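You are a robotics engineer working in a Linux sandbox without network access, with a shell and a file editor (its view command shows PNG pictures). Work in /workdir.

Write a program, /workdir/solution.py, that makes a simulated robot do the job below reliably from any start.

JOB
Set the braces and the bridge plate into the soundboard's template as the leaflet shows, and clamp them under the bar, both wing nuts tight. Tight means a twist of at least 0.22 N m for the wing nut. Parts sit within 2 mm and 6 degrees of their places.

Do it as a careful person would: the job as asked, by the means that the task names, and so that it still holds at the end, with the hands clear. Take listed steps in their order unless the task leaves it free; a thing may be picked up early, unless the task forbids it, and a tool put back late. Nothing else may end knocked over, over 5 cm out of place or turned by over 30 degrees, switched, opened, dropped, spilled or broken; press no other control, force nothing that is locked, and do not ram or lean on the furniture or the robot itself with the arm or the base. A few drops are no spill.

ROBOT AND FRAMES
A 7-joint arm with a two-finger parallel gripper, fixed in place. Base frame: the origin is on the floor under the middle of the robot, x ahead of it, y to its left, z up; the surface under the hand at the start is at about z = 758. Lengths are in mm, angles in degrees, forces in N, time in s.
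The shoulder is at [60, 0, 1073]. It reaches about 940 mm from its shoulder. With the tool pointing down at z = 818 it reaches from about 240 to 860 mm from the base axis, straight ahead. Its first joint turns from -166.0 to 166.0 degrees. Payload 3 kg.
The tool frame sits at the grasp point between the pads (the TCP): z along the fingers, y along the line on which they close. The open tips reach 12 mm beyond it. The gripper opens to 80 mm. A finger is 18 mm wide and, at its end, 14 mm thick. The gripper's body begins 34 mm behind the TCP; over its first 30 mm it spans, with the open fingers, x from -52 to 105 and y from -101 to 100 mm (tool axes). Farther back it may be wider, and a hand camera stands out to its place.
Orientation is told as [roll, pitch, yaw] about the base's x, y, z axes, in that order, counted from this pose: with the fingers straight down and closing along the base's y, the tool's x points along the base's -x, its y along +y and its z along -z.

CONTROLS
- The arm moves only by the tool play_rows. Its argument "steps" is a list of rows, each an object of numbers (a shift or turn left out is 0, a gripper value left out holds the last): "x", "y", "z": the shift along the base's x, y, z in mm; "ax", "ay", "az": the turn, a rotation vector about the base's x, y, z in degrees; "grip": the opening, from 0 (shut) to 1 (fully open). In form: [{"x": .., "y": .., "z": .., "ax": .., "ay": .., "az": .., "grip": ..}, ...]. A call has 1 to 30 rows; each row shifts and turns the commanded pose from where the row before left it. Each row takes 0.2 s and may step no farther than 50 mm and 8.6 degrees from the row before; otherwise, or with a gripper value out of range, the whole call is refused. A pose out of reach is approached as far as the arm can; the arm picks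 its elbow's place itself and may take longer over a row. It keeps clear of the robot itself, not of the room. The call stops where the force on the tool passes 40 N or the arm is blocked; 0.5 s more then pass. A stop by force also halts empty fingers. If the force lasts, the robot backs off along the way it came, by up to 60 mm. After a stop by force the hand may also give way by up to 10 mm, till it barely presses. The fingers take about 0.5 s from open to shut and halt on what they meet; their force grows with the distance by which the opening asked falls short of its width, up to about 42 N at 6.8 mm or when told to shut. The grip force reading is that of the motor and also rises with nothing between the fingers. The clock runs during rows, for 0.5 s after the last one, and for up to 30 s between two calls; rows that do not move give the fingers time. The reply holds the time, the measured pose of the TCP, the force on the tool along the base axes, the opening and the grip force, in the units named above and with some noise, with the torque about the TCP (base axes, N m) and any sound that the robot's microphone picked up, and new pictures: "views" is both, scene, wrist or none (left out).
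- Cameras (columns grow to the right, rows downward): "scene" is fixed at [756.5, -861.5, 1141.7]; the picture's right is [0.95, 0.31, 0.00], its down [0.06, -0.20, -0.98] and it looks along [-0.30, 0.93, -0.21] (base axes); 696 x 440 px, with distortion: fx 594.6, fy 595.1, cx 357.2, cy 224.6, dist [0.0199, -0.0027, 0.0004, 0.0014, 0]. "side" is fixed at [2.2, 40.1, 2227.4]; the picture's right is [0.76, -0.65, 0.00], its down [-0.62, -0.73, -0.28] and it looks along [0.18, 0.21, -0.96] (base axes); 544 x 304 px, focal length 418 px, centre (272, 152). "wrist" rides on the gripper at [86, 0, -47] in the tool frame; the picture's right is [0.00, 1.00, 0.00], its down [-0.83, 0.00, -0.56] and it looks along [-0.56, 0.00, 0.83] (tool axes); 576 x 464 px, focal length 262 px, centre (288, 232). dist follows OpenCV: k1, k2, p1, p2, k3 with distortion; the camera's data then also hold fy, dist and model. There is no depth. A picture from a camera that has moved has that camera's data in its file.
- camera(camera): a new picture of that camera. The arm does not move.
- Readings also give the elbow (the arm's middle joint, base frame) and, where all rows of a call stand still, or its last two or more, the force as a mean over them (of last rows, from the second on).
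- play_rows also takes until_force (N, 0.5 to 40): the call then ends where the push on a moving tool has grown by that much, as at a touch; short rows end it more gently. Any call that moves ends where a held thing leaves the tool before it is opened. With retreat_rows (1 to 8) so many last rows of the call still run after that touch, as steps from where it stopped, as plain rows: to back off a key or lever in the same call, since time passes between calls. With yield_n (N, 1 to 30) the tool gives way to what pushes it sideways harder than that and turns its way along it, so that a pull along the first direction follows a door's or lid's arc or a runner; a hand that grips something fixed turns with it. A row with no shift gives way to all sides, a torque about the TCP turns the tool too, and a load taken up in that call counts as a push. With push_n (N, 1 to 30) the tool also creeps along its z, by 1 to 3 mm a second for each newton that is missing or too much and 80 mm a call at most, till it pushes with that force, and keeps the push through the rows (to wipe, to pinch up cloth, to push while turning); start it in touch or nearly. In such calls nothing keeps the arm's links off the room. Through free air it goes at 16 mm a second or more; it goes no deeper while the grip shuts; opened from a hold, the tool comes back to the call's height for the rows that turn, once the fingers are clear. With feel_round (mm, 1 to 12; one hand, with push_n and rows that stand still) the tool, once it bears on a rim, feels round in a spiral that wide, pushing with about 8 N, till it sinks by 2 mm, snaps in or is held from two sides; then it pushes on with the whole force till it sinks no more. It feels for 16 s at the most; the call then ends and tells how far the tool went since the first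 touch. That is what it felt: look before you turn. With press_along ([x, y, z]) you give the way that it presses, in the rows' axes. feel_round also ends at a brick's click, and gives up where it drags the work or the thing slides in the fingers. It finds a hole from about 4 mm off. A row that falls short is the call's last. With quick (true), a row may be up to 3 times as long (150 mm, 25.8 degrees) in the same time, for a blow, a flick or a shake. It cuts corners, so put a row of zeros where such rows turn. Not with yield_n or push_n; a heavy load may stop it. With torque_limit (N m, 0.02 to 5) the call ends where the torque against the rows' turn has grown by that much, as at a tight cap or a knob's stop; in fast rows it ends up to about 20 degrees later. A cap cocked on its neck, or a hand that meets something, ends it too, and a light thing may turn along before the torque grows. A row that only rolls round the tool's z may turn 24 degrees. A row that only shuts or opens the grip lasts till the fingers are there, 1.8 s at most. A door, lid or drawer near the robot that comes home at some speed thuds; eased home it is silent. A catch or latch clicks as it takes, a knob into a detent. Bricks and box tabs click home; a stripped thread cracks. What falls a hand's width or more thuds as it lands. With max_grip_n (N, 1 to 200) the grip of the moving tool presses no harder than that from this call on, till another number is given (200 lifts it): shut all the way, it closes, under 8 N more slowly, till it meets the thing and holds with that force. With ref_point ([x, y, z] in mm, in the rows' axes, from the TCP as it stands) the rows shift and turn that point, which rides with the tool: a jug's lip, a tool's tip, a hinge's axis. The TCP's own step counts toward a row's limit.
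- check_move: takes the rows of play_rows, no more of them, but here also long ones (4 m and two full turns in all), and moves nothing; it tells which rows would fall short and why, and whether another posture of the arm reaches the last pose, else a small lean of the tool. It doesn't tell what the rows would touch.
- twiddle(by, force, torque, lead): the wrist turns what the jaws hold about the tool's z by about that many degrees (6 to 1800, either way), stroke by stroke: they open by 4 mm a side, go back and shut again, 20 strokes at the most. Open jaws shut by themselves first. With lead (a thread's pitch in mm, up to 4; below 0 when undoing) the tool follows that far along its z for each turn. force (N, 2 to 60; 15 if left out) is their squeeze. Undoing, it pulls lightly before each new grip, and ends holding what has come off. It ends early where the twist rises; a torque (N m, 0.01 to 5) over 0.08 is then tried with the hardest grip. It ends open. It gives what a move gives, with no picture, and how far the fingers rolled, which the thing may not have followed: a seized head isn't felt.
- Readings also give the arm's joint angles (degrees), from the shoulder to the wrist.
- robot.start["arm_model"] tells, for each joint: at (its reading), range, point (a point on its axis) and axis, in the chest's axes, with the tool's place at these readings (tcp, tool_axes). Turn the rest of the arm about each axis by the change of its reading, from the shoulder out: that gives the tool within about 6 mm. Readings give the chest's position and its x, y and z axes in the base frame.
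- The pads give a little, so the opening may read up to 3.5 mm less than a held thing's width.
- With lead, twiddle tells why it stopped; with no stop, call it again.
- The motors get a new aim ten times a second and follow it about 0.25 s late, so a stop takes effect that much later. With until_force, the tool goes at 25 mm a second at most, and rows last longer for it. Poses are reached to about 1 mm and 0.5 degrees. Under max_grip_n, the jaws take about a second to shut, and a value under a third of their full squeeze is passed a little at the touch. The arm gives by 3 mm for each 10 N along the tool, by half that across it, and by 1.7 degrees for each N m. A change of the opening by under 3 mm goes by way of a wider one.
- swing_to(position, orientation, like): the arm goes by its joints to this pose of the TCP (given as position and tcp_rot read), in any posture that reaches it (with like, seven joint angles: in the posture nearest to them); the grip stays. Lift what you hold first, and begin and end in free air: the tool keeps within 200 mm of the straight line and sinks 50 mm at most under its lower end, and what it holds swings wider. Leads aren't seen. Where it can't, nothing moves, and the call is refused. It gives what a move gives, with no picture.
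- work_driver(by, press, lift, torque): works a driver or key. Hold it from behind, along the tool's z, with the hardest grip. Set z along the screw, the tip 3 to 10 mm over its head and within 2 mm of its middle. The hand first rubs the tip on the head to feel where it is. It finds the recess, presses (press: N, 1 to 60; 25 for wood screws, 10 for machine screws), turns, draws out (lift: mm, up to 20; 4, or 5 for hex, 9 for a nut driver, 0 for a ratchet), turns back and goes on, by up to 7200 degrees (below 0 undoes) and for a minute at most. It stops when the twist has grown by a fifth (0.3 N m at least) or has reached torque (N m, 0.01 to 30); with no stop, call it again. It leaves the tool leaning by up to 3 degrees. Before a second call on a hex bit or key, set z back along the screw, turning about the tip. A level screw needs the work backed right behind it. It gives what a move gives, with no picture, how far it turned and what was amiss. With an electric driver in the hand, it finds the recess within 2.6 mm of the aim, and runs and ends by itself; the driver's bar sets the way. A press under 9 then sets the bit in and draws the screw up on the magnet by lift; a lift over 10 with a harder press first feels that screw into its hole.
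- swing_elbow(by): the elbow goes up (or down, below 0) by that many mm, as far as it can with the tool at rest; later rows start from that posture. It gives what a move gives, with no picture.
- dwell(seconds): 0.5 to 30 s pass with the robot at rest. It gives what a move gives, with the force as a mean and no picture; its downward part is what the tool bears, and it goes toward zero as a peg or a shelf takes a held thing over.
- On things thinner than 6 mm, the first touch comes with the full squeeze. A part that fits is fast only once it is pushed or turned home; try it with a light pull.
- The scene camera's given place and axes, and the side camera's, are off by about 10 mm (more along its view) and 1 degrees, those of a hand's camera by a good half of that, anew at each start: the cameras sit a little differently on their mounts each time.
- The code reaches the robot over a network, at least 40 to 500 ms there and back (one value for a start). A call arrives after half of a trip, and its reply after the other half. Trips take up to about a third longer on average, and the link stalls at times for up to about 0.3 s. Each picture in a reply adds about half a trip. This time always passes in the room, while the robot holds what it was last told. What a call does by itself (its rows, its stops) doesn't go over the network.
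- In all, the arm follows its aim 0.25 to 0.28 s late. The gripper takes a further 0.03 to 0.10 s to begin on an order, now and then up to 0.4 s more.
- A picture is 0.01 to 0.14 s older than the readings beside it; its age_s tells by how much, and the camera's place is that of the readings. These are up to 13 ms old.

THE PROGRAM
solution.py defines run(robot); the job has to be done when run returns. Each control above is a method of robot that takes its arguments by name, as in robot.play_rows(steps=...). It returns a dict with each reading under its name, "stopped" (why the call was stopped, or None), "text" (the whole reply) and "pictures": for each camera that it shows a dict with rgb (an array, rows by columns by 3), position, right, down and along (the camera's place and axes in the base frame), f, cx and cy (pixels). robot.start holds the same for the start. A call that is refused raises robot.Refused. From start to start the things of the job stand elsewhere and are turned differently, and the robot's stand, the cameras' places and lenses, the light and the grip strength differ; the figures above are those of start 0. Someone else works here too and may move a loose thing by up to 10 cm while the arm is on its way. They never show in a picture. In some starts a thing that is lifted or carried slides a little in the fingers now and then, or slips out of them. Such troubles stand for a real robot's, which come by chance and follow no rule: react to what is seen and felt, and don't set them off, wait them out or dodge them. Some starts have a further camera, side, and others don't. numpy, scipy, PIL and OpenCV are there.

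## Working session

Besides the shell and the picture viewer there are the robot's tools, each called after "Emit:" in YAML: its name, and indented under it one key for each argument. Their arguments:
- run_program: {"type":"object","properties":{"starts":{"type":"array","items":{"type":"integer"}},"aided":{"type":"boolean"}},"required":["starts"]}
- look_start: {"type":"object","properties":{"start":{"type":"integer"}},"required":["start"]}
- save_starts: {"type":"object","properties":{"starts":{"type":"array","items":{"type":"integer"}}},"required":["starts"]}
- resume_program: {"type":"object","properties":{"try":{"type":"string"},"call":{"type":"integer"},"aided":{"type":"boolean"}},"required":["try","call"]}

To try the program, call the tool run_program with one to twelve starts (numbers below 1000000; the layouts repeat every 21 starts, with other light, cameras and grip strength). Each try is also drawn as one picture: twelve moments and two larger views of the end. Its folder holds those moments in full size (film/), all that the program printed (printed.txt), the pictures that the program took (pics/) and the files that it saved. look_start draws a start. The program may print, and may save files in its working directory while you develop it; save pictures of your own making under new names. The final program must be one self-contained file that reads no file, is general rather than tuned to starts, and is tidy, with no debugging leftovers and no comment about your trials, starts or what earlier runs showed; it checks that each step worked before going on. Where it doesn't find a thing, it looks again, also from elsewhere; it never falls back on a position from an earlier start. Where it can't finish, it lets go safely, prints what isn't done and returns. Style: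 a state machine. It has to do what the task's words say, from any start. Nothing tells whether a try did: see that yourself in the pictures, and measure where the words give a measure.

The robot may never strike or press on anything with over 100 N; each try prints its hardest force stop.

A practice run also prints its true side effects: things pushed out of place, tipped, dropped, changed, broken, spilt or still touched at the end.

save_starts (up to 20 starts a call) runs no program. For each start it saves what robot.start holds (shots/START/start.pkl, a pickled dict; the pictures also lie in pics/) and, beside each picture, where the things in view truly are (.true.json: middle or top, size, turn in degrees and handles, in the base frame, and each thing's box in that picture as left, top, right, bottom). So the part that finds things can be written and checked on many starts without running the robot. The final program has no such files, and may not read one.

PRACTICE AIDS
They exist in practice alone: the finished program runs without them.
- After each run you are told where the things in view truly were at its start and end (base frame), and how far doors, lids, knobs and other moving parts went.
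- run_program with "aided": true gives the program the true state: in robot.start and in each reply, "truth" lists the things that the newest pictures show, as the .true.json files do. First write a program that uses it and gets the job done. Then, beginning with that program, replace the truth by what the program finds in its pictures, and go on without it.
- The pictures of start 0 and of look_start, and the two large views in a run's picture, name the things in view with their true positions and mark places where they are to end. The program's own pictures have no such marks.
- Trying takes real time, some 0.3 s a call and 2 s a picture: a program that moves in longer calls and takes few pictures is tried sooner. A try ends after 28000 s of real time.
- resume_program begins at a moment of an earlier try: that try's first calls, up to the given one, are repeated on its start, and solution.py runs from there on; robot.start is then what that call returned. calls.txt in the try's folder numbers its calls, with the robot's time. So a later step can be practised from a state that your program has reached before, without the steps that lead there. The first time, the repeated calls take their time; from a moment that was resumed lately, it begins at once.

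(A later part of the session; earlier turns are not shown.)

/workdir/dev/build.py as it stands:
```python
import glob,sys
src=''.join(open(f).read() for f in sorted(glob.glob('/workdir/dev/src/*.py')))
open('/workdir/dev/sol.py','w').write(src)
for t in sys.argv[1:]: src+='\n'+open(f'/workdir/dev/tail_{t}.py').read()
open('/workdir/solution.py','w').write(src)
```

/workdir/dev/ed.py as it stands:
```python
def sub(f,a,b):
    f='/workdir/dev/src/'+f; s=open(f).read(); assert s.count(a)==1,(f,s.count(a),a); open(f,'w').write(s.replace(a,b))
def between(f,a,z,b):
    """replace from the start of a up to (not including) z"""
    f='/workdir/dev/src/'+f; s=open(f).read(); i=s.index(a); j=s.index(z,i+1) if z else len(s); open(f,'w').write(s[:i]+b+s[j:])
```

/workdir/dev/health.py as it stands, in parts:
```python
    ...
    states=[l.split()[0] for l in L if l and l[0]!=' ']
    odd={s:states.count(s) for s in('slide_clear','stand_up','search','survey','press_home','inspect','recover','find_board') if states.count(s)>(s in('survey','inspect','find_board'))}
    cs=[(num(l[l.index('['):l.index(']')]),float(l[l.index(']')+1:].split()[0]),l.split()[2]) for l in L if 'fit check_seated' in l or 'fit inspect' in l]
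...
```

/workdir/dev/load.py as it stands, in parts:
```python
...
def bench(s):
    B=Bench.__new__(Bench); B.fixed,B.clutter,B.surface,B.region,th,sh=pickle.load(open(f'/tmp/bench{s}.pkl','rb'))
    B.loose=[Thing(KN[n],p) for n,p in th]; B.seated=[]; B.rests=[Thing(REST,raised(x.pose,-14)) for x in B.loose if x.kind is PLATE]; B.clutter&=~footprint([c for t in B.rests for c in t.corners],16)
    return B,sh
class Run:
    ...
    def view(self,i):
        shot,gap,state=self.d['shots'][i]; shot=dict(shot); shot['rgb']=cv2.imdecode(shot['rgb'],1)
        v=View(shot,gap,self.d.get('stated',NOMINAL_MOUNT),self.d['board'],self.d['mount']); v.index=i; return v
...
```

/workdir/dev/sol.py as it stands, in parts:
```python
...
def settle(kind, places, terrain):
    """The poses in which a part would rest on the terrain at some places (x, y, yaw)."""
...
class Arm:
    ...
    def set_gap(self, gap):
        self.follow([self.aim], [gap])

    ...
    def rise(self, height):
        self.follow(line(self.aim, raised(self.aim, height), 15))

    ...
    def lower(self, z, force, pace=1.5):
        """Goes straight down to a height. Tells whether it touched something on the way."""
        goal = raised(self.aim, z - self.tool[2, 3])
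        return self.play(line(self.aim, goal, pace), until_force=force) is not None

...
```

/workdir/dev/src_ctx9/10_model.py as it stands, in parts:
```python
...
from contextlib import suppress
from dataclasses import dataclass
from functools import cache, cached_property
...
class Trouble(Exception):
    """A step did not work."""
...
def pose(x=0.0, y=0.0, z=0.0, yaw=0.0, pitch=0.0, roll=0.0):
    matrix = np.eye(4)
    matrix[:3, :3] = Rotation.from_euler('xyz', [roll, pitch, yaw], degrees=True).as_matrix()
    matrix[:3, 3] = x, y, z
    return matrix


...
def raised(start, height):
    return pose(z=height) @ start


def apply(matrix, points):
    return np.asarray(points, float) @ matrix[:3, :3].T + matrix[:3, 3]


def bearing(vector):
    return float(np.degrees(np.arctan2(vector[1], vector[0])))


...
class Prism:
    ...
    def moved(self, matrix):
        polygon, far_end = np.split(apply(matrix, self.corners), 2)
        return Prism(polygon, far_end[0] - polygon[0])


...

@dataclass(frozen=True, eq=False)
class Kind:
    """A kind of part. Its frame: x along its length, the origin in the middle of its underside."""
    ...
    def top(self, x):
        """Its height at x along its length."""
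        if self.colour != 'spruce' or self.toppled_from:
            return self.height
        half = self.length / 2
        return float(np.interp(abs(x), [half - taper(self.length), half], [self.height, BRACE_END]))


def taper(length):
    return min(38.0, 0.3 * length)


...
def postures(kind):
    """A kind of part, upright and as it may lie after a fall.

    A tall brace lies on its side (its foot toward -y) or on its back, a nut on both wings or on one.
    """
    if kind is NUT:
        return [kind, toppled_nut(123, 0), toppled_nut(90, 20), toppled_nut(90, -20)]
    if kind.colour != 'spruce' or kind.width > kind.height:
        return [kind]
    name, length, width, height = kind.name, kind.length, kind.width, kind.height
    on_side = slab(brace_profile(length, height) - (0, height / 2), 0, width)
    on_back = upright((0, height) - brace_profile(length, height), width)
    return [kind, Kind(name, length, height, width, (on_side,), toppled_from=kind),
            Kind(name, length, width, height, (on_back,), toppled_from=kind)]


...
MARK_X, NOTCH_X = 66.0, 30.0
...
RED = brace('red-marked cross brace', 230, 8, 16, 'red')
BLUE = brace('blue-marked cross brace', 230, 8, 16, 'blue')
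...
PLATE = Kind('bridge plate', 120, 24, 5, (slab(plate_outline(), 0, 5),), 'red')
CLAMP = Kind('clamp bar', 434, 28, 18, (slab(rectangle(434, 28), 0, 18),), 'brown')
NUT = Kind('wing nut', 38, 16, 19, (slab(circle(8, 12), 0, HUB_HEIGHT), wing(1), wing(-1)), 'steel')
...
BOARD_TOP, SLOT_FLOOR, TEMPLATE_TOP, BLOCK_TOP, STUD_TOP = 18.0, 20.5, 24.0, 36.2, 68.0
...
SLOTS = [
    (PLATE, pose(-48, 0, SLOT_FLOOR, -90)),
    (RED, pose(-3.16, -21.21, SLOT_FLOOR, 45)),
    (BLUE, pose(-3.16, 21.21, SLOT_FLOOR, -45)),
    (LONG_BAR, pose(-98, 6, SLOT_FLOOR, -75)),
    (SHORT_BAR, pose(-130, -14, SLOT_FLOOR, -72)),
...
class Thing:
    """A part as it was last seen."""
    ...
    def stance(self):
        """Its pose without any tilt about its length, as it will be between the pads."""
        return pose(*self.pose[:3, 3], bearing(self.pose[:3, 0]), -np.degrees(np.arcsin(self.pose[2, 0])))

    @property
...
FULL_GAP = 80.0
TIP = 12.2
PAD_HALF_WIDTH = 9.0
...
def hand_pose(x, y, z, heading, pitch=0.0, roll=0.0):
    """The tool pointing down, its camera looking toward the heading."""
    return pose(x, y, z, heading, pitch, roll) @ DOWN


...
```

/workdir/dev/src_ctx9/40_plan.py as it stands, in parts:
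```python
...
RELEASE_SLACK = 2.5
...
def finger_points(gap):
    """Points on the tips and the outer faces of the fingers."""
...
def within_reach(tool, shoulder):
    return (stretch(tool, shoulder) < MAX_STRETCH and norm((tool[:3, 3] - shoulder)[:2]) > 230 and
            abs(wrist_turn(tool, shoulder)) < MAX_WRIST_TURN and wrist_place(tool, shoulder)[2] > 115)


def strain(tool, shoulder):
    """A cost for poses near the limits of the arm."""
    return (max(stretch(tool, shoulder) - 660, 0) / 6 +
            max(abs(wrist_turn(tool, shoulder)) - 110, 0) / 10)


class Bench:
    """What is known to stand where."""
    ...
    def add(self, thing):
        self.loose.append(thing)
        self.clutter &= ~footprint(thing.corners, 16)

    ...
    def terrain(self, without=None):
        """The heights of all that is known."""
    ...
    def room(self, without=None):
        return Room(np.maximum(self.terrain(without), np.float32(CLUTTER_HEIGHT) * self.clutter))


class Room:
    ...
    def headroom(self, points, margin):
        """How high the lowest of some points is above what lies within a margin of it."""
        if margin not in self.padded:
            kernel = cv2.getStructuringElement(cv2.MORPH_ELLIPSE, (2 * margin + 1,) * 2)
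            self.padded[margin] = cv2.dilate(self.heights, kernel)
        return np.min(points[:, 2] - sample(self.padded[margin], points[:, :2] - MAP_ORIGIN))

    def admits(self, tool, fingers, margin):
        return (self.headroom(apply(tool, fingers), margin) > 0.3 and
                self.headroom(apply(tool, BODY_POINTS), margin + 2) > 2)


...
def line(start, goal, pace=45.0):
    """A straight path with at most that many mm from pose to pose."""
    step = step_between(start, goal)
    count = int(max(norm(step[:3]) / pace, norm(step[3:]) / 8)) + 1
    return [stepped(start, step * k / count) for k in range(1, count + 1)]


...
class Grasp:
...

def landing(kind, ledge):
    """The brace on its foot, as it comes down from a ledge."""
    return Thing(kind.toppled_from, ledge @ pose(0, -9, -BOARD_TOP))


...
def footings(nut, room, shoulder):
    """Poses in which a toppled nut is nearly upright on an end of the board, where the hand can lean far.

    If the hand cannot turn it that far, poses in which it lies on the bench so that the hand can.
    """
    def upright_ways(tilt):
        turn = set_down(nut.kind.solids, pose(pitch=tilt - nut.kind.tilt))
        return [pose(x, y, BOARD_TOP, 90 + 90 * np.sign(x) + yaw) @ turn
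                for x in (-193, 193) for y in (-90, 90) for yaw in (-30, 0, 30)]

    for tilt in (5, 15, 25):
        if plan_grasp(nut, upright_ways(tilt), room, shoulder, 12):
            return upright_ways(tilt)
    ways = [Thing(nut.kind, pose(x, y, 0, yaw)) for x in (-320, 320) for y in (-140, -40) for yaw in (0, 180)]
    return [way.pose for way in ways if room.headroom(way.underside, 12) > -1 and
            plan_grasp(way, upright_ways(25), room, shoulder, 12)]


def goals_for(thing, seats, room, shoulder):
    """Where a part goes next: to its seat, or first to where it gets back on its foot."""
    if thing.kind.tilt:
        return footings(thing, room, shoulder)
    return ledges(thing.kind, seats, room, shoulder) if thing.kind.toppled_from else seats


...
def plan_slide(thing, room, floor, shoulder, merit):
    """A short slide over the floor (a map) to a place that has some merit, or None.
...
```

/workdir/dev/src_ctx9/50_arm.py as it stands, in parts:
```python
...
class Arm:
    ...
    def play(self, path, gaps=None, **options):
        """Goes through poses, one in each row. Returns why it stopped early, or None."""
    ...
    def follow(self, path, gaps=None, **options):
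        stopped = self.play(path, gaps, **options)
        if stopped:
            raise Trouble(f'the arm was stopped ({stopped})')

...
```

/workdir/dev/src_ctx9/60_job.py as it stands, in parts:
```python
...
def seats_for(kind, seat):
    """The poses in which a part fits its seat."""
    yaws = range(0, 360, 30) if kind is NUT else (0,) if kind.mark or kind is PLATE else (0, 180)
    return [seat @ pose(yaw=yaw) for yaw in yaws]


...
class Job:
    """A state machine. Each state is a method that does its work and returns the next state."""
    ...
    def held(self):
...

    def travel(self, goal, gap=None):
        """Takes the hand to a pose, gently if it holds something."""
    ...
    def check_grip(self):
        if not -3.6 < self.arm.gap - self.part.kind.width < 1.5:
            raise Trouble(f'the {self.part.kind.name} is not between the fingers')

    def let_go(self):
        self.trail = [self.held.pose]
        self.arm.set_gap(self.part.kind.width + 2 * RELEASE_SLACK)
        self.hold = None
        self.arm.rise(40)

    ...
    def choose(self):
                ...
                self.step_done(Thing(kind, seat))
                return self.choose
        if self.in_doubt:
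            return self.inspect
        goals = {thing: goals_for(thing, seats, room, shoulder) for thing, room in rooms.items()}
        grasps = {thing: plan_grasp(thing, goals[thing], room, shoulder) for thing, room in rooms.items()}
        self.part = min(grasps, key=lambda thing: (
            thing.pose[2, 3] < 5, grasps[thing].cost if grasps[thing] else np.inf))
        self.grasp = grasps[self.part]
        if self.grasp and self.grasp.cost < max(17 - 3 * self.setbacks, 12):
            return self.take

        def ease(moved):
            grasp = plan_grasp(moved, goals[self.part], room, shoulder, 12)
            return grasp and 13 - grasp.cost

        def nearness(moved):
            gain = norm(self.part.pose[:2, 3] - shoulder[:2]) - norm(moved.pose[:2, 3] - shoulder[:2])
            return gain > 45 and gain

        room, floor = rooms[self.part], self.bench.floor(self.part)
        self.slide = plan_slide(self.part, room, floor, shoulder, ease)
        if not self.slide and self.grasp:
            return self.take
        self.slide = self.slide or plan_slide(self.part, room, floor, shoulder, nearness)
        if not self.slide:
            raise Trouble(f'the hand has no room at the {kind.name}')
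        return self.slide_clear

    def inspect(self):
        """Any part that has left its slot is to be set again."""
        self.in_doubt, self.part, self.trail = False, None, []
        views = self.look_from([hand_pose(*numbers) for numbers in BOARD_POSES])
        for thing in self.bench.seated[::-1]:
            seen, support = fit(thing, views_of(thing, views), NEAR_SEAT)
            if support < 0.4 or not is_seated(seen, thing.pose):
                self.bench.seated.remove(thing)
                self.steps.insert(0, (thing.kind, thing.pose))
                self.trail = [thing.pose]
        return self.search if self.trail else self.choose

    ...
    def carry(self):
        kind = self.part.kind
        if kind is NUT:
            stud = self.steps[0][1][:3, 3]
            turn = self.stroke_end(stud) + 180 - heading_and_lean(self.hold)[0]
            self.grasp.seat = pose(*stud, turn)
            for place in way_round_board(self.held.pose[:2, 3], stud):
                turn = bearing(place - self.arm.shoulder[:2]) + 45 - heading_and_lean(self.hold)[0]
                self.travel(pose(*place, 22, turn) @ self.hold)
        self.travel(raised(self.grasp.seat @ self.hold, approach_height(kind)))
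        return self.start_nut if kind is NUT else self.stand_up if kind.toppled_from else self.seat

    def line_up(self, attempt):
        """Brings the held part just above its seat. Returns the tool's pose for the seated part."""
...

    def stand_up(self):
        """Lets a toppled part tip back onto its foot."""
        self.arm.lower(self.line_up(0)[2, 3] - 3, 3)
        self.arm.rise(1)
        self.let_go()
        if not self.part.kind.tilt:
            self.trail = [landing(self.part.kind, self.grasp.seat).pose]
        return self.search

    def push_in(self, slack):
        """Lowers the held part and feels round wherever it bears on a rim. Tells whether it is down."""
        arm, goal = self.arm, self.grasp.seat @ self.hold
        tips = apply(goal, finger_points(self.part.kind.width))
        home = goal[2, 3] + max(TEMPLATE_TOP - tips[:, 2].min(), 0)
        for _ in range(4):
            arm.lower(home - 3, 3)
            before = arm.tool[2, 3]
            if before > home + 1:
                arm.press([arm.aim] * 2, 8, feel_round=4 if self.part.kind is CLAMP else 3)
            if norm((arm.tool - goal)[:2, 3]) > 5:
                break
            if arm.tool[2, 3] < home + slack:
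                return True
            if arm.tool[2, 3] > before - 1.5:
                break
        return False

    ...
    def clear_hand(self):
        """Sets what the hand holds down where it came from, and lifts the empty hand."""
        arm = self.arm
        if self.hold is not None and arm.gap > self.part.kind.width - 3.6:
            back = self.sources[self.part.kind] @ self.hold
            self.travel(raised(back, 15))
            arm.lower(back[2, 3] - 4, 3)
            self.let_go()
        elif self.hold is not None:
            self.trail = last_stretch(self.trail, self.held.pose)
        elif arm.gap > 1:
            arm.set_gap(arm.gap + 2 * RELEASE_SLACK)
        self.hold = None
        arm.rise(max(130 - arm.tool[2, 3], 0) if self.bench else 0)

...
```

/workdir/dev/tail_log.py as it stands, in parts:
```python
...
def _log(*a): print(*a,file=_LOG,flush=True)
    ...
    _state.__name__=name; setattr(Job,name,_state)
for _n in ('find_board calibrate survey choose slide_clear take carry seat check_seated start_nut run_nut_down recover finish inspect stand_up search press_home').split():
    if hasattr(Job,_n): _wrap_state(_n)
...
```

```bash
cd /workdir && python3 - <<'E'
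import sys; sys.path.insert(0,'dev')
from ed import *
sub('10_model.py','''        return pose(*self.pose[:3, 3], bearing(self.pose[:3, 0]), -np.degrees(np.arcsin(self.pose[2, 0])))
''','''        middle, axis = pose(z=self.kind.height / 2), self.pose[:3, 0]
        return pose(*(self.pose @ middle)[:3, 3], bearing(axis), -np.degrees(np.arcsin(axis[2]))) @ inv(middle)
''')
between('40_plan.py','@dataclass\nclass Grasp:','def landing(','''# The tool's pose in a part's frame, and what lies between the pads there.
Hold = namedtuple('Hold', 'tool width cost')


@dataclass
class Grasp:
    """A hold, the opening to come with, and where the part goes: to its seat, or aside first."""
    hold: np.ndarray
    width: float
    gap: float
    seat: np.ndarray
    cost: float
    aside: bool = False


def wing_holds(nut):
    """Ways to grip a toppled nut by the ends of its wings, with the lowest corners of the pads."""
    ways = []
    for lean, way in product(range(0, 49, 4), (1, -1)):
        corner = hand_pose(np.interp(lean, (0, 16, 48), (13, 7.5, 5.5)), 0, 0.5, 90 - 90 * way, way * lean)
        ways.append(Hold(corner @ pose(way * PAD_HALF_WIDTH, 0, -TIP), nut.width, lean / 16))
    return ways


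def holds_at(places, tips):
    """Holds at some places (x, y, skew, width, height, cost), with the fingertips at some heights."""
    ways = []
    for (x, y, skew, width, height, cost), tip, way, pitch in product(places, tips, (1, -1), range(-40, 41, 8)):
        slant = abs(np.sin(np.radians(pitch)))
        depth = height - tip - 0.5 * PAD_HALF_WIDTH * slant
        if depth >= 2.8:
            tool = hand_pose(x, y, tip + PAD_HALF_WIDTH * slant, 90 - 90 * way + skew, pitch) @ pose(z=-TIP)
            ways.append(Hold(tool, width, cost + abs(pitch) / 4 + max(8 - depth, 0)))
    return sorted(ways, key=lambda way: way.cost)


def offsets(limit):
    return np.arange(-(limit // 5), limit // 5 + 1) * 5


@cache
def holds(kind):
    """Ways to grip a part across its width so that its pose in the hand is known, the best first."""
    if kind.tilt:
        return wing_holds(kind)
    limit, tips, skews = kind.length / 2 - 12, (5.5, 10.5), (0,)
    if kind is NUT:
        limit, tips, skews = 0, (2,), (0, -14, 14, -28, 28)
    elif kind is PLATE:
        limit, tips = 10, (2,)
    elif kind is CLAMP:
        limit = 45
    elif kind.toppled_from:
        limit, tips = kind.length / 2 - taper(kind.length) - 4, (2,)
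    # Gripped far from its notch, the blue brace pivots in the fingers and jams at the crossing.
    best_x, weight = {CLAMP: (0, 0.3), BLUE: (10, 0.2)}.get(kind, (0, 0.06))
    return holds_at([(x, 0, skew, kind.width, kind.top(abs(x) + 5), abs(x - best_x) * weight + abs(skew) / 7)
                     for x, skew in product(offsets(limit), skews)
                     if not (kind.mark and abs(x - NOTCH_X) < 12)], tips)


@cache
def rough_holds(kind):
    """Ways to get a brace out of a tight place: high up, where it tapers, or by its ends."""
    if kind.colour != 'spruce':
        return holds(kind)
    standing = kind.toppled_from or kind
    width_at = (lambda x: kind.width) if kind.width == standing.width else standing.top
    places = [(x, (width_at(abs(x) - 5) - kind.width) / 2, 0, width_at(abs(x) - 5), kind.top(abs(x) + 5),
               abs(x) / 30) for x in offsets(kind.length / 2 - 8)]
    if kind.length < FULL_GAP:
        end = kind.length / 2
        places.append((0, (width_at(end) - kind.width) / 2, 90, kind.length, kind.top(end), 1))
    return holds_at(places, (2, 4.5, 7, 10))


def plan_grasp(thing, seats, room, shoulder, limit=np.inf, ways=holds):
    """The best grasp under a cost that suits both where a part lies and one of its seats."""
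    kind, stance, best = thing.kind, thing.stance, None
    margins = {5: 0, 3: 2, 2: 6, 1: 14}
    askew = kind.height * abs(thing.pose[2, 1])
    for hold, width, cost in ways(kind):
        if cost >= limit:
            break
        gaps = {margin: round(width + askew) + 2 * margin + 2 for margin in margins}
        lift = np.clip(0.5 - room.headroom(apply(stance @ hold, finger_points(gaps[1])), 1), 0, 2)
        hold, cost = raised(hold, lift), cost + 2 * lift
        tool = stance @ hold
        if not (room.admits(tool, finger_points(gaps[1]), 1) and within_reach(tool, shoulder)):
            continue
        margin = next(m for m in margins if room.admits(tool, finger_points(gaps[m]), m))
        cost += margins[margin] + strain(tool, shoulder)
        for seat in seats:
            if cost >= limit:
                break
            there = raised(seat @ hold, 2 if kind is PLATE else 0)
            fingers = finger_points(round(width) + 2 * RELEASE_SLACK)
            spare = next((m for m in margins if room.admits(there, fingers, m)), None)
            if spare and within_reach(there, shoulder):
                total = cost + margins[spare] / 2 + strain(there, shoulder)
                if total < limit:
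                    best = Grasp(hold, width, gaps[margin], seat, total, bool(kind.toppled_from))
                    limit = total
    return best


def clearings(kind, room):
    """Poses in which a part lies free on the bench."""
    ways = [pose(x, y, 0, yaw) for x, y, yaw in product((-320, 320, -400, 400), (-40, -90, -140), (0, 180, 90, 270))]
    places = [Thing(kind, way).underside for way in ways]
    return [way for way, points in zip(ways, places) if points[:, 1].min() > -190 and room.headroom(points, 20) > -1]


def plan_detour(thing, room, shoulder):
    """A grasp by which a part is only moved into the open, to be gripped anew."""
    grasp = plan_grasp(thing, clearings(thing.kind, room), room, shoulder, ways=rough_holds)
    return grasp and replace(grasp, cost=grasp.cost + 6, aside=True)


''')
sub('10_model.py','from dataclasses import dataclass','from dataclasses import dataclass, replace')
between('40_plan.py','    ways = [Thing(nut.kind, pose(x, y, 0, yaw)) for x in (-320','def goals_for(','''    return [way for way in clearings(nut.kind, room)
            if plan_grasp(Thing(nut.kind, way), upright_ways(25), room, shoulder, 12)]


''')
between('60_job.py','        self.grasp = grasps[self.part]\n','    def inspect(self)','''        self.grasp = grasps[self.part]
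        if self.grasp and self.grasp.cost < max(17 - 3 * self.setbacks, 12):
            return self.take
        return self.make_room(goals[self.part], rooms[self.part])

    def make_room(self, goals, room):
        """Without an easy grasp, a part on the board is rather lifted aside, one on the bench slid."""
        part, shoulder, floor = self.part, self.arm.shoulder, self.bench.floor(self.part)

        def ease(moved):
            grasp = plan_grasp(moved, goals, room, shoulder, 12)
            return grasp and 13 - grasp.cost

        def nearness(moved):
            gain = norm(part.pose[:2, 3] - shoulder[:2]) - norm(moved.pose[:2, 3] - shoulder[:2])
            return gain > 45 and gain

        on_board = part.pose[2, 3] > BOARD_TOP - 2
        if on_board or not self.grasp:
            grasps = filter(None, (self.grasp, plan_detour(part, room, shoulder)))
            self.grasp = min(grasps, key=lambda grasp: grasp.cost, default=None)
        if self.grasp and on_board and self.setbacks % 3 != 2:
            return self.take
        self.slide = plan_slide(part, room, floor, shoulder, ease)
        if not self.slide and self.grasp:
            return self.take
        self.slide = self.slide or plan_slide(part, room, floor, shoulder, nearness)
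        if not self.slide:
            raise Trouble(f'the hand has no room at the {part.kind.name}')
        return self.slide_clear

''')
sub('60_job.py','self.arm.gap - self.part.kind.width < 1.5','self.arm.gap - self.grasp.width < 1.5')
sub('60_job.py','self.arm.set_gap(self.part.kind.width + 2 * RELEASE_SLACK)','self.arm.set_gap(self.grasp.width + 2 * RELEASE_SLACK)')
sub('60_job.py','arm.gap > self.part.kind.width - 3.6','arm.gap > self.grasp.width - 3.6')
sub('60_job.py','''        if kind is NUT:
            stud = self.steps''','''        if kind is NUT and not self.grasp.aside:
            stud = self.steps''')
sub('60_job.py','return self.start_nut if kind is NUT else self.stand_up if kind.toppled_from else self.seat','return self.put_aside if self.grasp.aside else self.start_nut if kind is NUT else self.seat')
between('60_job.py','    def stand_up(self):','    def push_in(','''    def put_aside(self):
        """Lets go of a part in the open, or where a toppled one tips back onto its foot."""
        kind, place = self.part.kind, self.grasp.seat
        self.arm.lower(self.line_up(0)[2, 3] - 3, 3)
        self.arm.rise(1)
        self.let_go()
        if place[2, 3] and not kind.tilt:
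            self.trail = [landing(kind, place).pose]
        return self.search

''')
E
sed -i 's/inspect stand_up search/inspect put_aside search/' dev/tail_log.py; sed -i "s/'stand_up'/'put_aside'/" dev/health.py; grep -n "stand_up\|holds(" dev/tail_*.py dev/*.py | grep -v sol.py
python3 dev/build.py log
cat > dev/u.py <<'E'
# coverage of grasps for parts that fall on the board
from load import *
import time
R=Run('045_start38'); B=Bench([R.view(i) for i in range(1,13)]); sh=R.d['shoulder']
rng=np.random.default_rng(1); N=int(sys.argv[1])
for n,(kind,seat) in enumerate(SLOTS):
    B.seated=[Thing(k,s) for k,s in SLOTS[:n]]; B.loose=[]; room=B.room(); ter=cv2.dilate(B.terrain(),np.ones((7,7)))
    seats=seats_for(kind,seat)
    for k in postures(kind)[:2]:
        c={'easy':0,'direct':0,'detour':0,'slide':0,'none':0}; t0=time.time(); bad=[]
        for i in range(N):
            d=rng.uniform(0,1)**2*150; a=rng.uniform(0,6.28)
            pl=np.array([[*(seat[:2,3]+d*np.array([np.cos(a),np.sin(a)])),bearing(seat[:3,0])+rng.normal()*(2+0.3*d)+180*rng.integers(2)*(kind.mark is None and kind is not PLATE)]])
            t=Thing(k,settle(k,pl,ter)[0]); goals=goals_for(t,seats,room,sh); g=plan_grasp(t,goals,room,sh)
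            if g and g.cost<17: c['easy']+=1; continue
            h=plan_detour(t,room,sh)
            if g and (not h or g.cost<h.cost): c['direct']+=1
            elif h: c['detour']+=1
            else:
                s=plan_slide(t,room,B.floor(t),sh,lambda m:(lambda g:g and 13-g.cost)(plan_grasp(m,goals,room,sh,12)))
                c['slide' if s else 'none']+=1; bad.append((*np.round(t.pose[:3,3]).astype(int).tolist(),round(pl[0,2])))
        print(kind.name[:12],'lying' if k is not kind else 'up',c,round((time.time()-t0)/N,1),bad[:4],flush=True)
E
cd dev; timeout 570 python3 u.py 20
```

```text
dev/tail_x10.py:3:def holds(kind):
dev/tail_x10.py:4:    if kind is BLUE and _first[0]: return [(h,0.0) for h,c in _holds(kind) if -85<h[0,3]<-68 and h[2,2]<-0.999 and h[2,3]<19]
dev/tail_x10.py:5:    return _holds(kind)
dev/tail_x11.py:22:_su=Job.stand_up
dev/tail_x11.py:23:def stand_up(self): return seat(self) if self.spoil else _su(self)
dev/tail_x11.py:24:Job.stand_up=stand_up
dev/tail_x6.py:23:                        did|=st==j.stand_up
dev/tail_x6.py:24:                        if st==j.stand_up: led=j.grasp.seat
dev/tail_x6b.py:23:                        did|=st==j.stand_up
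dev/tail_x6b.py:24:                        if st==j.stand_up: led=j.grasp.seat
dev/tail_x10.py:3:def holds(kind):
dev/tail_x10.py:4:    if kind is BLUE and _first[0]: return [(h,0.0) for h,c in _holds(kind) if -85<h[0,3]<-68 and h[2,2]<-0.999 and h[2,3]<19]
dev/tail_x10.py:5:    return _holds(kind)
dev/tail_x11.py:22:_su=Job.stand_up
dev/tail_x11.py:23:def stand_up(self): return seat(self) if self.spoil else _su(self)
dev/tail_x11.py:24:Job.stand_up=stand_up
dev/tail_x6.py:23:                        did|=st==j.stand_up
dev/tail_x6.py:24:                        if st==j.stand_up: led=j.grasp.seat
dev/tail_x6b.py:23:                        did|=st==j.stand_up
dev/tail_x6b.py:24:                        if st==j.stand_up: led=j.grasp.seat
bridge plate up {'easy': 20, 'direct': 0, 'detour': 0, 'slide': 0, 'none': 0} 0.0 []
red-marked c up {'easy': 20, 'direct': 0, 'detour': 0, 'slide': 0, 'none': 0} 0.0 []
red-marked c lying {'easy': 20, 'direct': 0, 'detour': 0, 'slide': 0, 'none': 0} 2.5 []
blue-marked  up {'easy': 20, 'direct': 0, 'detour': 0, 'slide': 0, 'none': 0} 0.0 []
blue-marked  lying {'easy': 20, 'direct': 0, 'detour': 0, 'slide': 0, 'none': 0} 1.1 []
long tone ba up {'easy': 20, 'direct': 0, 'detour': 0, 'slide': 0, 'none': 0} 0.0 []
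long tone ba lying {'easy': 19, 'direct': 0, 'detour': 1, 'slide': 0, 'none': 0} 2.1 []
short tone b up {'easy': 20, 'direct': 0, 'detour': 0, 'slide': 0, 'none': 0} 0.0 []
short tone b lying {'easy': 17, 'direct': 0, 'detour': 3, 'slide': 0, 'none': 0} 1.6 []
finger brace up {'easy': 18, 'direct': 1, 'detour': 0, 'slide': 0, 'none': 1} 0.0 [(-10, 190, 0, 312)]
finger brace lying {'easy': 16, 'direct': 0, 'detour': 0, 'slide': 1, 'none': 3} 0.3 [(-86, 153, 10, 31), (-117, 164, 0, 205), (23, 159, 0, 209), (22, 38, 24, 41)]
finger brace up {'easy': 18, 'direct': 1, 'detour': 1, 'slide': 0, 'none': 0} 0.0 []
finger brace lying {'easy': 17, 'direct': 0, 'detour': 2, 'slide': 0, 'none': 1} 0.2 [(44, 193, 7, 11)]
finger brace up {'easy': 19, 'direct': 0, 'detour': 1, 'slide': 0, 'none': 0} 0.0 []
finger brace lying {'easy': 19, 'direct': 0, 'detour': 1, 'slide': 0, 'none': 0} 0.2 []
finger brace up {'easy': 20, 'direct': 0, 'detour': 0, 'slide': 0, 'none': 0} 0.0 []
finger brace lying {'easy': 16, 'direct': 0, 'detour': 3, 'slide': 1, 'none': 0} 0.2 [(-18, -79, 24, -42)]
flat neck gr up {'easy': 19, 'direct': 0, 'detour': 1, 'slide': 0, 'none': 0} 0.0 []
wide shoulde up {'easy': 20, 'direct': 0, 'detour': 0, 'slide': 0, 'none': 0} 0.1 []
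wide shoulde lying {'easy': 14, 'direct': 0, 'detour': 6, 'slide': 0, 'none': 0} 2.6 []
```

```bash
cd /workdir && cat dev/tail_x13.py dev/tail_x11.py; grep -n "" runs/045_start38/calls.txt | awk -F'[: ]+' '$0 ~ /7[0-4][0-9]\.[0-9]/' | cut -c1-150 | head -30
```

```text
# go on from a finished assembly with the nuts
def find_board(self):
    self.arm.adopt(np.array([[0.7075371316654705, 0.7066761686335534, 0.0, 426.8564794826964], [-0.7066761686335534, 0.7075371316654705, 0.0, 455.64989155862474], [0.0, 0.0, 1.0, 740.0867263666244], [0.0, 0.0, 0.0, 1.0]]),np.array([[0.0030277762547152114, -0.8273387099513834, -0.5616521535496255, 87.25483244591445], [0.9999953439393636, 0.002718436174334654, 0.0013864358477481866, 3.43706483545594], [0.0003797634858959264, -0.5616537362806806, 0.8273430886286816, -58.15391138076027], [0.0, 0.0, 0.0, 1.0]]))
    self.steps=self.steps[-2:]
    self.views=self.look_from([hand_pose(*n) for n in CALIBRATION_POSES[:2]])
    return self.survey
Job.find_board=find_board
_B=Bench.__init__
def _binit(self,views):
    _B(self,views); self.seated=[Thing(k,s) for k,s in SLOTS+[(CLAMP,CLAMP_SEAT)]]
Bench.__init__=_binit
# put braces on their backs on purpose, then let the program recover them
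_init=Job.__init__
def __init__(self,robot):
    _init(self,robot); self.steps=[SLOTS[4],SLOTS[5],SLOTS[10],SLOTS[3]]; self.spoil=True; self.n=0
Job.__init__=__init__
_ledges=ledges; _seats_for=seats_for; _pg=plan_grasp
def plan_grasp(thing,seats,room,shoulder,limit=np.inf):
    j=_J['job']
    if j.spoil and thing in j.bench.loose:
        if thing.kind is postures(j.steps[0][0])[2] or j.n>6: j.spoil=False
        else:
            L=postures(j.steps[0][0])[1]; ways=_ledges(L,_seats_for(*j.steps[0]),room,shoulder)
            seats=[w@pose(yaw=180)@pose(y=1.5*(thing.kind is L)) for w in ways]
    return _pg(thing,seats,room,shoulder,limit)
_seat=Job.seat
def seat(self):
    if not self.spoil: return _seat(self)
    self.arm.lower(self.line_up(0)[2, 3] - 3, 3); self.arm.rise(1); self.let_go(); self.n+=1
    self.trail=[self.grasp.seat@pose(0,9,-18)]; self.rounds=0
    return self.search
Job.seat=seat
_su=Job.stand_up
def stand_up(self): return seat(self) if self.spoil else _su(self)
Job.stand_up=stand_up
_done=Job.step_done
def step_done(self,thing): _done(self,thing); self.spoil=True; self.n=0
Job.step_done=step_done
_choose=Job.choose
def choose(self):
    if self.steps[0][0] is LONG_BAR: return None
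    return _choose(self)
Job.choose=choose
346:346 701.0 s play_rows
347:347 701.8 s play_rows
348:348 704.2 s play_rows
349:349 705.0 s play_rows
350:350 712.7 s play_rows
351:351 713.8 s swing_elbow
352:352 714.6 s play_rows
353:353 715.8 s play_rows
354:354 717.0 s play_rows
355:355 718.0 s play_rows
356:356 719.3 s play_rows
357:357 720.3 s play_rows
358:358 721.3 s play_rows
359:359 722.1 s play_rows
360:360 729.1 s play_rows
361:361 735.7 s play_rows
362:362 737.5 s play_rows
363:363 738.6 s swing_elbow
364:364 739.5 s play_rows
365:365 741.4 s play_rows
366:366 743.9 s play_rows
367:367 744.7 s play_rows
368:368 746.8 s play_rows
369:369 747.6 s play_rows
370:370 749.8 s play_rows
```

```bash
cd /workdir && cat > dev/tail_x14.py <<'E'
# open the fingers above the slot with the hand rolled, once for each part, and let the program recover
_rng=np.random.default_rng(int(time.time())%1000); _spoiled=set()
_carry=Job.carry
def carry(self):
    n=len(self.steps); kind=self.part.kind
    if n in _spoiled or self.grasp.aside or kind in (NUT,CLAMP,PLATE,RED,BLUE): return _carry(self)
    _spoiled.add(n); arm=self.arm
    off=pose(*_rng.normal(size=2)*6,0,_rng.normal()*4)
    self.travel(raised(self.grasp.seat@off@self.hold,60))
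    room=self.bench.room(); s=_rng.choice([-1,1])
    for h,r in product((30,45,60,75,90),(45*s,-45*s)):
        goal=raised(self.grasp.seat@off@pose(roll=r)@self.hold,h)
        if room.admits(goal,finger_points(30),6) and within_reach(goal,arm.shoulder):
            arm.follow(line(arm.aim,raised(goal,30),20)); arm.follow(line(arm.aim,goal,10)); break
    _log('   FUMBLE',h,r,self.held.pose[:3,3])
    self.trail=[self.held.pose]; arm.play([arm.aim]*3,[30]); self.hold=None
    arm.rise(40)
    return self.search
Job.carry=carry
E
python3 dev/build.py log x14
```

```text
(no output)
```

Emit:
run_program:
  starts: [34,47]

```text
start 34: the program ran to its end; ended at 1455 s after 745 calls; force stops 0; side effects: none; picture: runs/046_start34/film.png
truly, at the start (base frame, mm): red-marked cross brace middle [236.0, 618.0, 748.0], turned 43.0 degrees; blue-marked cross brace middle [195.0, 649.0, 748.0], turned 45.0 degrees; wide shoulder brace middle [138.0, 672.0, 748.0], turned 47.0 degrees; long tone bar middle [85.0, 780.0, 748.0], turned -169.0 degrees; short tone bar middle [562.0, 44.0, 748.0], turned 126.0 degrees; finger brace middle [621.0, 271.0, 746.0], turned -75.0 degrees; finger brace middle [787.0, 417.0, 746.0], turned -116.0 degrees; finger brace middle [793.0, 162.0, 746.0], turned 109.0 degrees; finger brace middle [633.0, 170.0, 746.0], turned -51.0 degrees; flat neck graft middle [631.0, 81.0, 744.0], turned 170.0 degrees; bridge plate middle [691.0, 290.0, 756.0], turned 51.0 degrees; clamp bar middle [287.0, 345.0, 749.0], turned -45.0 degrees; wing nut middle [739.0, 96.0, 750.0], turned -55.0 degrees; wing nut middle [479.0, 142.0, 750.0], turned 65.0 degrees; bridge plate rest middle [691.0, 290.0, 747.0], turned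 -39.0 degrees
truly, at the end (base frame, mm): red-marked cross brace middle [411.0, 443.0, 768.0], turned 0.0 degrees; blue-marked cross brace middle [440.0, 473.0, 768.0], turned -90.0 degrees; wide shoulder brace middle [138.0, 672.0, 748.0], turned 47.0 degrees; long tone bar middle [363.0, 530.0, 768.0], turned 60.0 degrees; short tone bar middle [326.0, 537.0, 768.0], turned 63.0 degrees; finger brace middle [471.0, 543.0, 767.0], turned 0.0 degrees; finger brace middle [471.0, 504.0, 767.0], turned 0.0 degrees; finger brace middle [317.0, 685.0, 743.0], turned -154.0 degrees; finger brace middle [227.0, 600.0, 743.0], turned 46.0 degrees; flat neck graft middle [631.0, 81.0, 744.0], turned 170.0 degrees; bridge plate middle [393.0, 490.0, 763.0], turned -45.0 degrees; clamp bar middle [287.0, 345.0, 749.0], turned -45.0 degrees; wing nut middle [739.0, 96.0, 750.0], turned -55.0 degrees; wing nut middle [479.0, 142.0, 750.0], turned 65.0 degrees; leaflet middle [620.0, 674.0, 873.0], turned -48.0 degrees
slide_clear: the finger brace is not where it was
slide_clear: the top of the finger brace is not felt
Not done: finger brace, finger brace, flat neck graft, wide shoulder brace, clamp bar, wing nut, wing nut

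start 47: the program ran to its end; ended at 1869 s after 925 calls; force stops 0; side effects: none; picture: runs/046_start47/film.png
truly, at the start (base frame, mm): red-marked cross brace middle [702.0, 397.0, 748.0], turned -7.0 degrees; blue-marked cross brace middle [515.0, 440.0, 748.0], turned 0.0 degrees; wide shoulder brace middle [394.0, 480.0, 748.0], turned -5.0 degrees; long tone bar middle [390.0, 534.0, 748.0], turned 13.0 degrees; short tone bar middle [668.0, -264.0, 748.0], turned 140.0 degrees; finger brace middle [540.0, -362.0, 746.0], turned -109.0 degrees; finger brace middle [473.0, -375.0, 746.0], turned 95.0 degrees; finger brace middle [426.0, -382.0, 746.0], turned -61.0 degrees; finger brace middle [550.0, -216.0, 746.0], turned -95.0 degrees; flat neck graft middle [398.0, -276.0, 744.0], turned -43.0 degrees; bridge plate middle [481.0, -253.0, 756.0], turned 3.0 degrees; clamp bar middle [348.0, 0.0, 749.0], turned 85.0 degrees; wing nut middle [572.0, -158.0, 750.0], turned 81.0 degrees; wing nut middle [308.0, -283.0, 750.0], turned 118.0 degrees
truly, at the end (base frame, mm): red-marked cross brace middle [504.0, 123.0, 768.0], turned -45.0 degrees; blue-marked cross brace middle [546.0, 123.0, 768.0], turned -135.0 degrees; wide shoulder brace middle [394.0, 480.0, 748.0], turned -5.0 degrees; long tone bar middle [531.0, 218.0, 768.0], turned -165.0 degrees; short tone bar middle [511.0, 250.0, 768.0], turned -162.0 degrees; finger brace middle [398.0, -124.0, 743.0], turned 180.0 degrees; finger brace middle [618.0, 151.0, 767.0], turned 135.0 degrees; finger brace middle [432.0, 151.0, 767.0], turned 45.0 degrees; finger brace middle [589.0, 122.0, 767.0], turned -45.0 degrees; flat neck graft middle [398.0, -276.0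, 744.0], turned -43.0 degrees; bridge plate middle [525.0, 168.0, 763.0], turned -90.0 degrees; clamp bar middle [348.0, 0.0, 749.0], turned 85.0 degrees; wing nut middle [572.0, -158.0, 750.0], turned 81.0 degrees; wing nut middle [308.0, -283.0, 750.0], turned 118.0 degrees; leaflet middle [838.0, 82.0, 873.0], turned -92.0 degrees
press_home: the blue-marked cross brace does not go into its place
recover: the part has left the hand
take: the red-marked cross brace is not between the fingers
carry: the part has left the hand
The finger brace is not found.
carry: the part has left the hand
Not done: finger brace, flat neck graft, wide shoulder brace, clamp bar, wing nut, wing nut
```

```bash
cd /workdir && cat > dev/fl.sh <<'E'
#!/bin/bash
awk '/^search/{s=1} /^survey/{s=0; print "SURVEY"} {if ($0 ~ /trace/ && !s) next; print}' $(ls -d /workdir/runs/$1* | head -1)/log.txt | grep -E "SURVEY|FUMBLE|trace|TROUBLE|part \[|^put_aside|^seat|^slide|^inspect|^press_home|put_aside/lower" | sed -e 's/trace .* from.*->/->/; s/np.float64//; s/array//g; s/  */ /g; s/slide False cpu [0-9]*//; s/pics \[\([0-9]*\).*/p\1/; s/play put_aside.lower {.until_force.: [0-9.]*}//; s/ F \[.*//; s/ cpu.*//' | cut -c1-150
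E
chmod +x dev/fl.sh; dev/fl.sh 046_start34
```

```text
SURVEY
 part [303.53 68.98 14. ] 6 grasp (([ 0. , 0. , 14.2]), 180, ([0., 0.]), 36, (5.0)) 
seat bridge plate t 77.0 pic 14
 part [-250.36 -21.96 0. ] 88 grasp (([-15. , 0. , 17.7]), 0, ([0., 0.]), 16, (2.9)) 
seat red-marked cross brace t 107.2 pic 17
 part [-300.63 -29.24 0. ] 90 grasp (([-5. , 0. , 17.7]), 180, ([0., 0.]), 20, (3.0)) 
seat blue-marked cross brace t 151.1 pic 20
 part [-470.63 -14.28 0. ] 56 grasp (([35. , 0. , 17.7]), 180, ([0., 0.]), 16, (12.1)) 
 FUMBLE 45 45 [-93.8 4.8 66.26]
 -> [-69.44 14.95 24.69] [ -3.25 0.55 105.6 ] LYING 0.9 p23
 part [-69.44 14.95 24.69] 106 grasp (([-25. , 0. , 14.2]), 0, ([0., 0.]), 28, (4.1)) 
put_aside long tone bar t 231.0 pic 27
  [-0.6 -0.37 2.3 -0.04 0.08 0.28]
 -> [208.56 150.05 -1.03] [ -1.09 -0.29 179.96] 0.91 p27
 part [208.56 150.05 -1.03] 180 grasp (([-35. , 0. , 17.7]), 0, ([0., 0.]), 20, (4.5)) 
seat long tone bar t 270.4 pic 31
 part [ 386.06 -196.54 0. ] -9 grasp (([ 0. , 0. , 17.7]), 0, ([0., 0.]), 20, (0.0)) 
 FUMBLE 45 -45 [-140.97 -8.41 65.65]
 -> [-109.24 -0.15 24.19] [ -0.64 -0.28 105.85] LYING 0.83 p34
 part [-109.24 -0.15 24.19] 106 grasp None slide (0.0, 0.0, ([0., 0.]), ([-24.63, 4.28]))
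slide_clear short tone bar t 326.9 pic 37
 -> [-130.06 5.33 24.13] [ 0.51 -0.04 104.15] LYING 0.92 p38
 part [-130.06 5.33 24.13] 104 grasp (([15. , 0. , 14.2]), 0, ([0., 0.]), 20, (18.8)) 
put_aside short tone bar t 390.0 pic 42
  in row 7: TOUCH [-1.12 0.07 2.69 -0.04 -0.36 0.07]
 -> [-233.73 128.5 -0.54] [ 0.56 -0.04 -90.86] 0.83 p42
 part [-233.73 128.5 -0.54] -91 grasp (([-26.64, -0. , 19.71]), 180, ([ 0., 16.]), 20, (9.3)) 
seat short tone bar t 429.8 pic 46
 part [347.1 -57.12 0. ] -6 grasp (([ 0. , 0. , 17.7]), 180, ([0., 0.]), 19, (0.5)) 
 FUMBLE 60 45 [-30.29 82.11 80.97]
 -> [-12.86 96.13 24.13] [ -2.93 -0.49 -84.38] LYING 0.92 p49
 part [-12.86 96.13 24.13] -84 grasp (([ 0. , 0. , 14.2]), 180, ([0., 0.]), 25, (3.0)) 
put_aside finger brace t 503.8 pic 53
  in row 7: TOUCH [ 0.16 -0.6 2.54 0.04 0.02 0.06]
 -> [-251.63 83.46 -0.49] [ 0.98 -0.14 83.17] ON BACK 0.91 p53
 part [266.92 5.74 0. ] -29 grasp (([ 0. , 0. , 17.7]), 180, ([0., 0.]), 19, (0.5)) 
seat finger brace t 544.1 pic 57
 part [-251.63 83.46 -0.49] 83 grasp (([ 0. , 0. , 14.2]), 0, ([0., 0.]), 15, (2.0)) 
put_aside finger brace t 588.2 pic 60
  in row 7: TOUCH [ 0.14 0.75 2.51 0.1 -0.11 0.04]
 -> [ 234.94 -122.19 -0.2 ] [ -1.68 -0.31 -89.93] LYING 0.78 p60
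 part [465.89 49.99 0. ] -26 grasp (([ 0. , 0. , 17.7]), 180, ([0., 0.]), 19, (2.1)) 
 FUMBLE 45 45 [ 3.52 54.76 65.15]
 -> [-4.57 72.93 23.72] [ 1.36 -0.34 79.17] LYING 0.91 p64
 part [-4.57 72.93 23.72] 79 grasp (([ 0. , 0. , 14.2]), 0, ([0., 0.]), 21, (5.0)) 
put_aside finger brace t 667.9 pic 68
  in row 7: TOUCH [-0.04 1.11 1.72 0.11 -0.28 0.32]
 -> [249.2 -42.43 -0.43] [-0.13 0.15 89.48] ON BACK 0.91 p68
 part [249.2 -42.43 -0.43] 89 grasp (([ 0. , 0. , 14.2]), 0, ([0., 0.]), 13, (6.0)) 
put_aside finger brace t 700.7 pic 72
  in row 7: TOUCH [ 0.4 0.73 2.64 -0.14 0.02 -0.05]
 -> [224.21 -44.06 17.73] [ -0.26 -0.01 -88.18] ON BACK 0.92 p72
 part [224.21 -44.06 17.73] -88 grasp (([ 0. , 0. , 14.2]), 180, ([0., 0.]), 19, (0.0)) 
put_aside finger brace t 741.4 pic 76
  in row 7: TOUCH [ 1.1 -1.03 1.96 0.44 0.1 -0.21]
 -> [-233.77 87.47 -0.39] [-2.17 -0.06 92.62] LYING 0.69 p76
 part [281.29 225.85 0. ] -71 grasp (([ 4.96, -0. , 20.31]), 180, ([ 0., 24.]), 19, (14.5)) 
seat finger brace t 787.4 pic 80
 part [ 234.94 -122.19 -0.2 ] -90 grasp None slide (0.0, 0.0, ([0., 0.]), ([ 22.54, -10.82]))
slide_clear finger brace t 807.0 pic 82
 TROUBLE the finger brace is not where it was
SURVEY
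 -> [ 235.17 -122.03 -0.57] [ -1.46 0.21 -90.07] LYING 0.78 p94
 part [-231.49 86.86 0. ] 93 grasp None slide (0.0, 0.0, ([ 8., -0.]), ([-17.07, 30.56]))
slide_clear finger brace t 912.2 pic 97
 TROUBLE the top of the finger brace is not felt
 -> [-233.64 87.58 -0.26] [-3. -0.2 92.65] LYING 0.59 p98
 part [ 235.17 -122.03 -0.57] -90 grasp None slide (0.0, 0.0, ([0., 0.]), ([ 22.51, -10.88]))
slide_clear finger brace t 948.9 pic 101
 -> [ 257.72 -132.79 -0.2 ] [ 0.31 -0.03 -89.81] LYING 0.93 p102
 part [ 257.72 -132.79 -0.2 ] -90 grasp (([ 0. , 0. , 14.2]), 180, ([0., 0.]), 25, (3.0)) 
put_aside finger brace t 1008.0 pic 106
  in row 7: TOUCH [-0.51 -0.35 2.1 -0.14 0.23 -0.23]
 -> [-237.09 -41.18 -0.39] [-2.77 -0.43 91.24] LYING 0.92 p106
 part [-233.64 87.58 -0.26] 93 grasp None slide (0.0, 0.0, ([0., 0.]), ([-24.09, -6.69]))
slide_clear finger brace t 1024.9 pic 109
 -> [-259.19 80.92 -0.95] [-0.9 -0.78 92.74] LYING 0.92 p110
 part [-259.19 80.92 -0.95] 93 grasp (([ 0. , 0. , 14.2]), 0, ([0., 0.]), 25, (3.0)) 
put_aside finger brace t 1083.1 pic 114
  in row 7: TOUCH [ 0.36 -0.35 2.1 -0.06 -0.17 0.19]
 -> [ 276.19 -127.68 -0.81] [ -2. -0.37 102.17] LYING 0.91 p114
 part [ 276.19 -127.68 -0.81] 102 grasp (([ 0. , 0. , 14.2]), 0, ([0., 0.]), 25, (3.0)) 
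put_aside finger brace t 1116.9 pic 118
  in row 7: TOUCH [ 0.18 -0.15 2.46 0.05 0.11 -0.07]
 -> [ 276.66 -128.36 -0.73] [-2.32 -0.36 90.77] LYING 0.91 p118
 part [ 276.66 -128.36 -0.73] 91 grasp (([ 0. , 0. , 14.2]), 0, ([0., 0.]), 25, (3.0)) 
put_aside finger brace t 1150.8 pic 122
  in row 7: TOUCH [ 0.06 -0.02 1.63 0.16 -0.02 0.14]
 -> [ 233.75 -127.58 -0.56] [ -1.94 -0.23 -87.82] LYING 0.69 p122
 part [-237.09 -41.18 -0.39] 91 grasp None slide (0.0, 0.0, ([0., 0.]), ([-14.69, 3.02]))
slide_clear finger brace t 1167.6 pic 125
 -> [-250.96 -37.9 -0.59] [-1.04 -0.37 91.53] LYING 0.92 p126
 part [-250.96 -37.9 -0.59] 92 grasp (([ 0. , 0. , 14.2]), 0, ([0., 0.]), 17, (17.0)) slide (0.0, 0.0, ([0., 0.]), ([-14.71, 2.95]))
slide_clear finger brace t 1199.3 pic 129
 -> [-264.93 -34.47 -0.24] [-0.71 -0.1 91.36] LYING 0.91 p130
 part [-264.93 -34.47 -0.24] 91 grasp (([ 0. , 0. , 14.2]), 0, ([0., 0.]), 21, (5.0)) 
put_aside finger brace t 1249.2 pic 134
  in row 7: TOUCH [ 0.29 0.2 2.42 0.12 -0.1 0.07]
 -> [238.21 -41.72 -0.37] [ -0.87 -0.07 -87.91] LYING 0.91 p134
 part [ 233.75 -127.58 -0.56] -88 grasp None slide (0.0, 0.0, ([0., 0.]), ([24.57, -4.63]))
slide_clear finger brace t 1265.8 pic 137
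 -> [ 257.86 -132.14 -0.61] [ 0.63 0.12 -87.8 ] LYING 0.93 p138
 part [ 257.86 -132.14 -0.61] -88 grasp (([ 0. , 0. , 14.2]), 180, ([0., 0.]), 25, (3.0)) 
put_aside finger brace t 1323.4 pic 142
  in row 7: TOUCH [-0.49 0.52 2.58 0.07 0.07 -0.12]
 -> [-240.21 82.91 -0.16] [ 0.84 -0.42 71.05] LYING 0.91 p142
 part [238.21 -41.72 -0.37] -88 grasp None slide (0.0, 0.0, ([0., 0.]), ([13.74, -6.01]))
slide_clear finger brace t 1341.2 pic 145
 -> [250.99 -46.96 -0.63] [ -0.48 0.28 -87.69] LYING 0.93 p146
 part [250.99 -46.96 -0.63] -88 grasp (([ 0. , 0. , 14.2]), 180, ([0., 0.]), 17, (17.0)) slide (0.0, 0.0, ([0., 0.]), ([ 7.05, -13.24]))
slide_clear finger brace t 1373.8 pic 149
 -> [259.12 -58.84 -0.85] [ 0.16 0.03 -87.66] LYING 0.93 p150
 part [259.12 -58.84 -0.85] -88 grasp (([ 0. , 0. , 14.2]), 180, ([0., 0.]), 25, (3.0)) 
put_aside finger brace t 1429.1 pic 154
  in row 8: TOUCH [ 0.02 -0.38 2.6 0.21 0.15 -0.18]
 -> [-242.86 -41.23 -0.27] [-2.18 -0.23 91.19] LYING 0.93 p154
```

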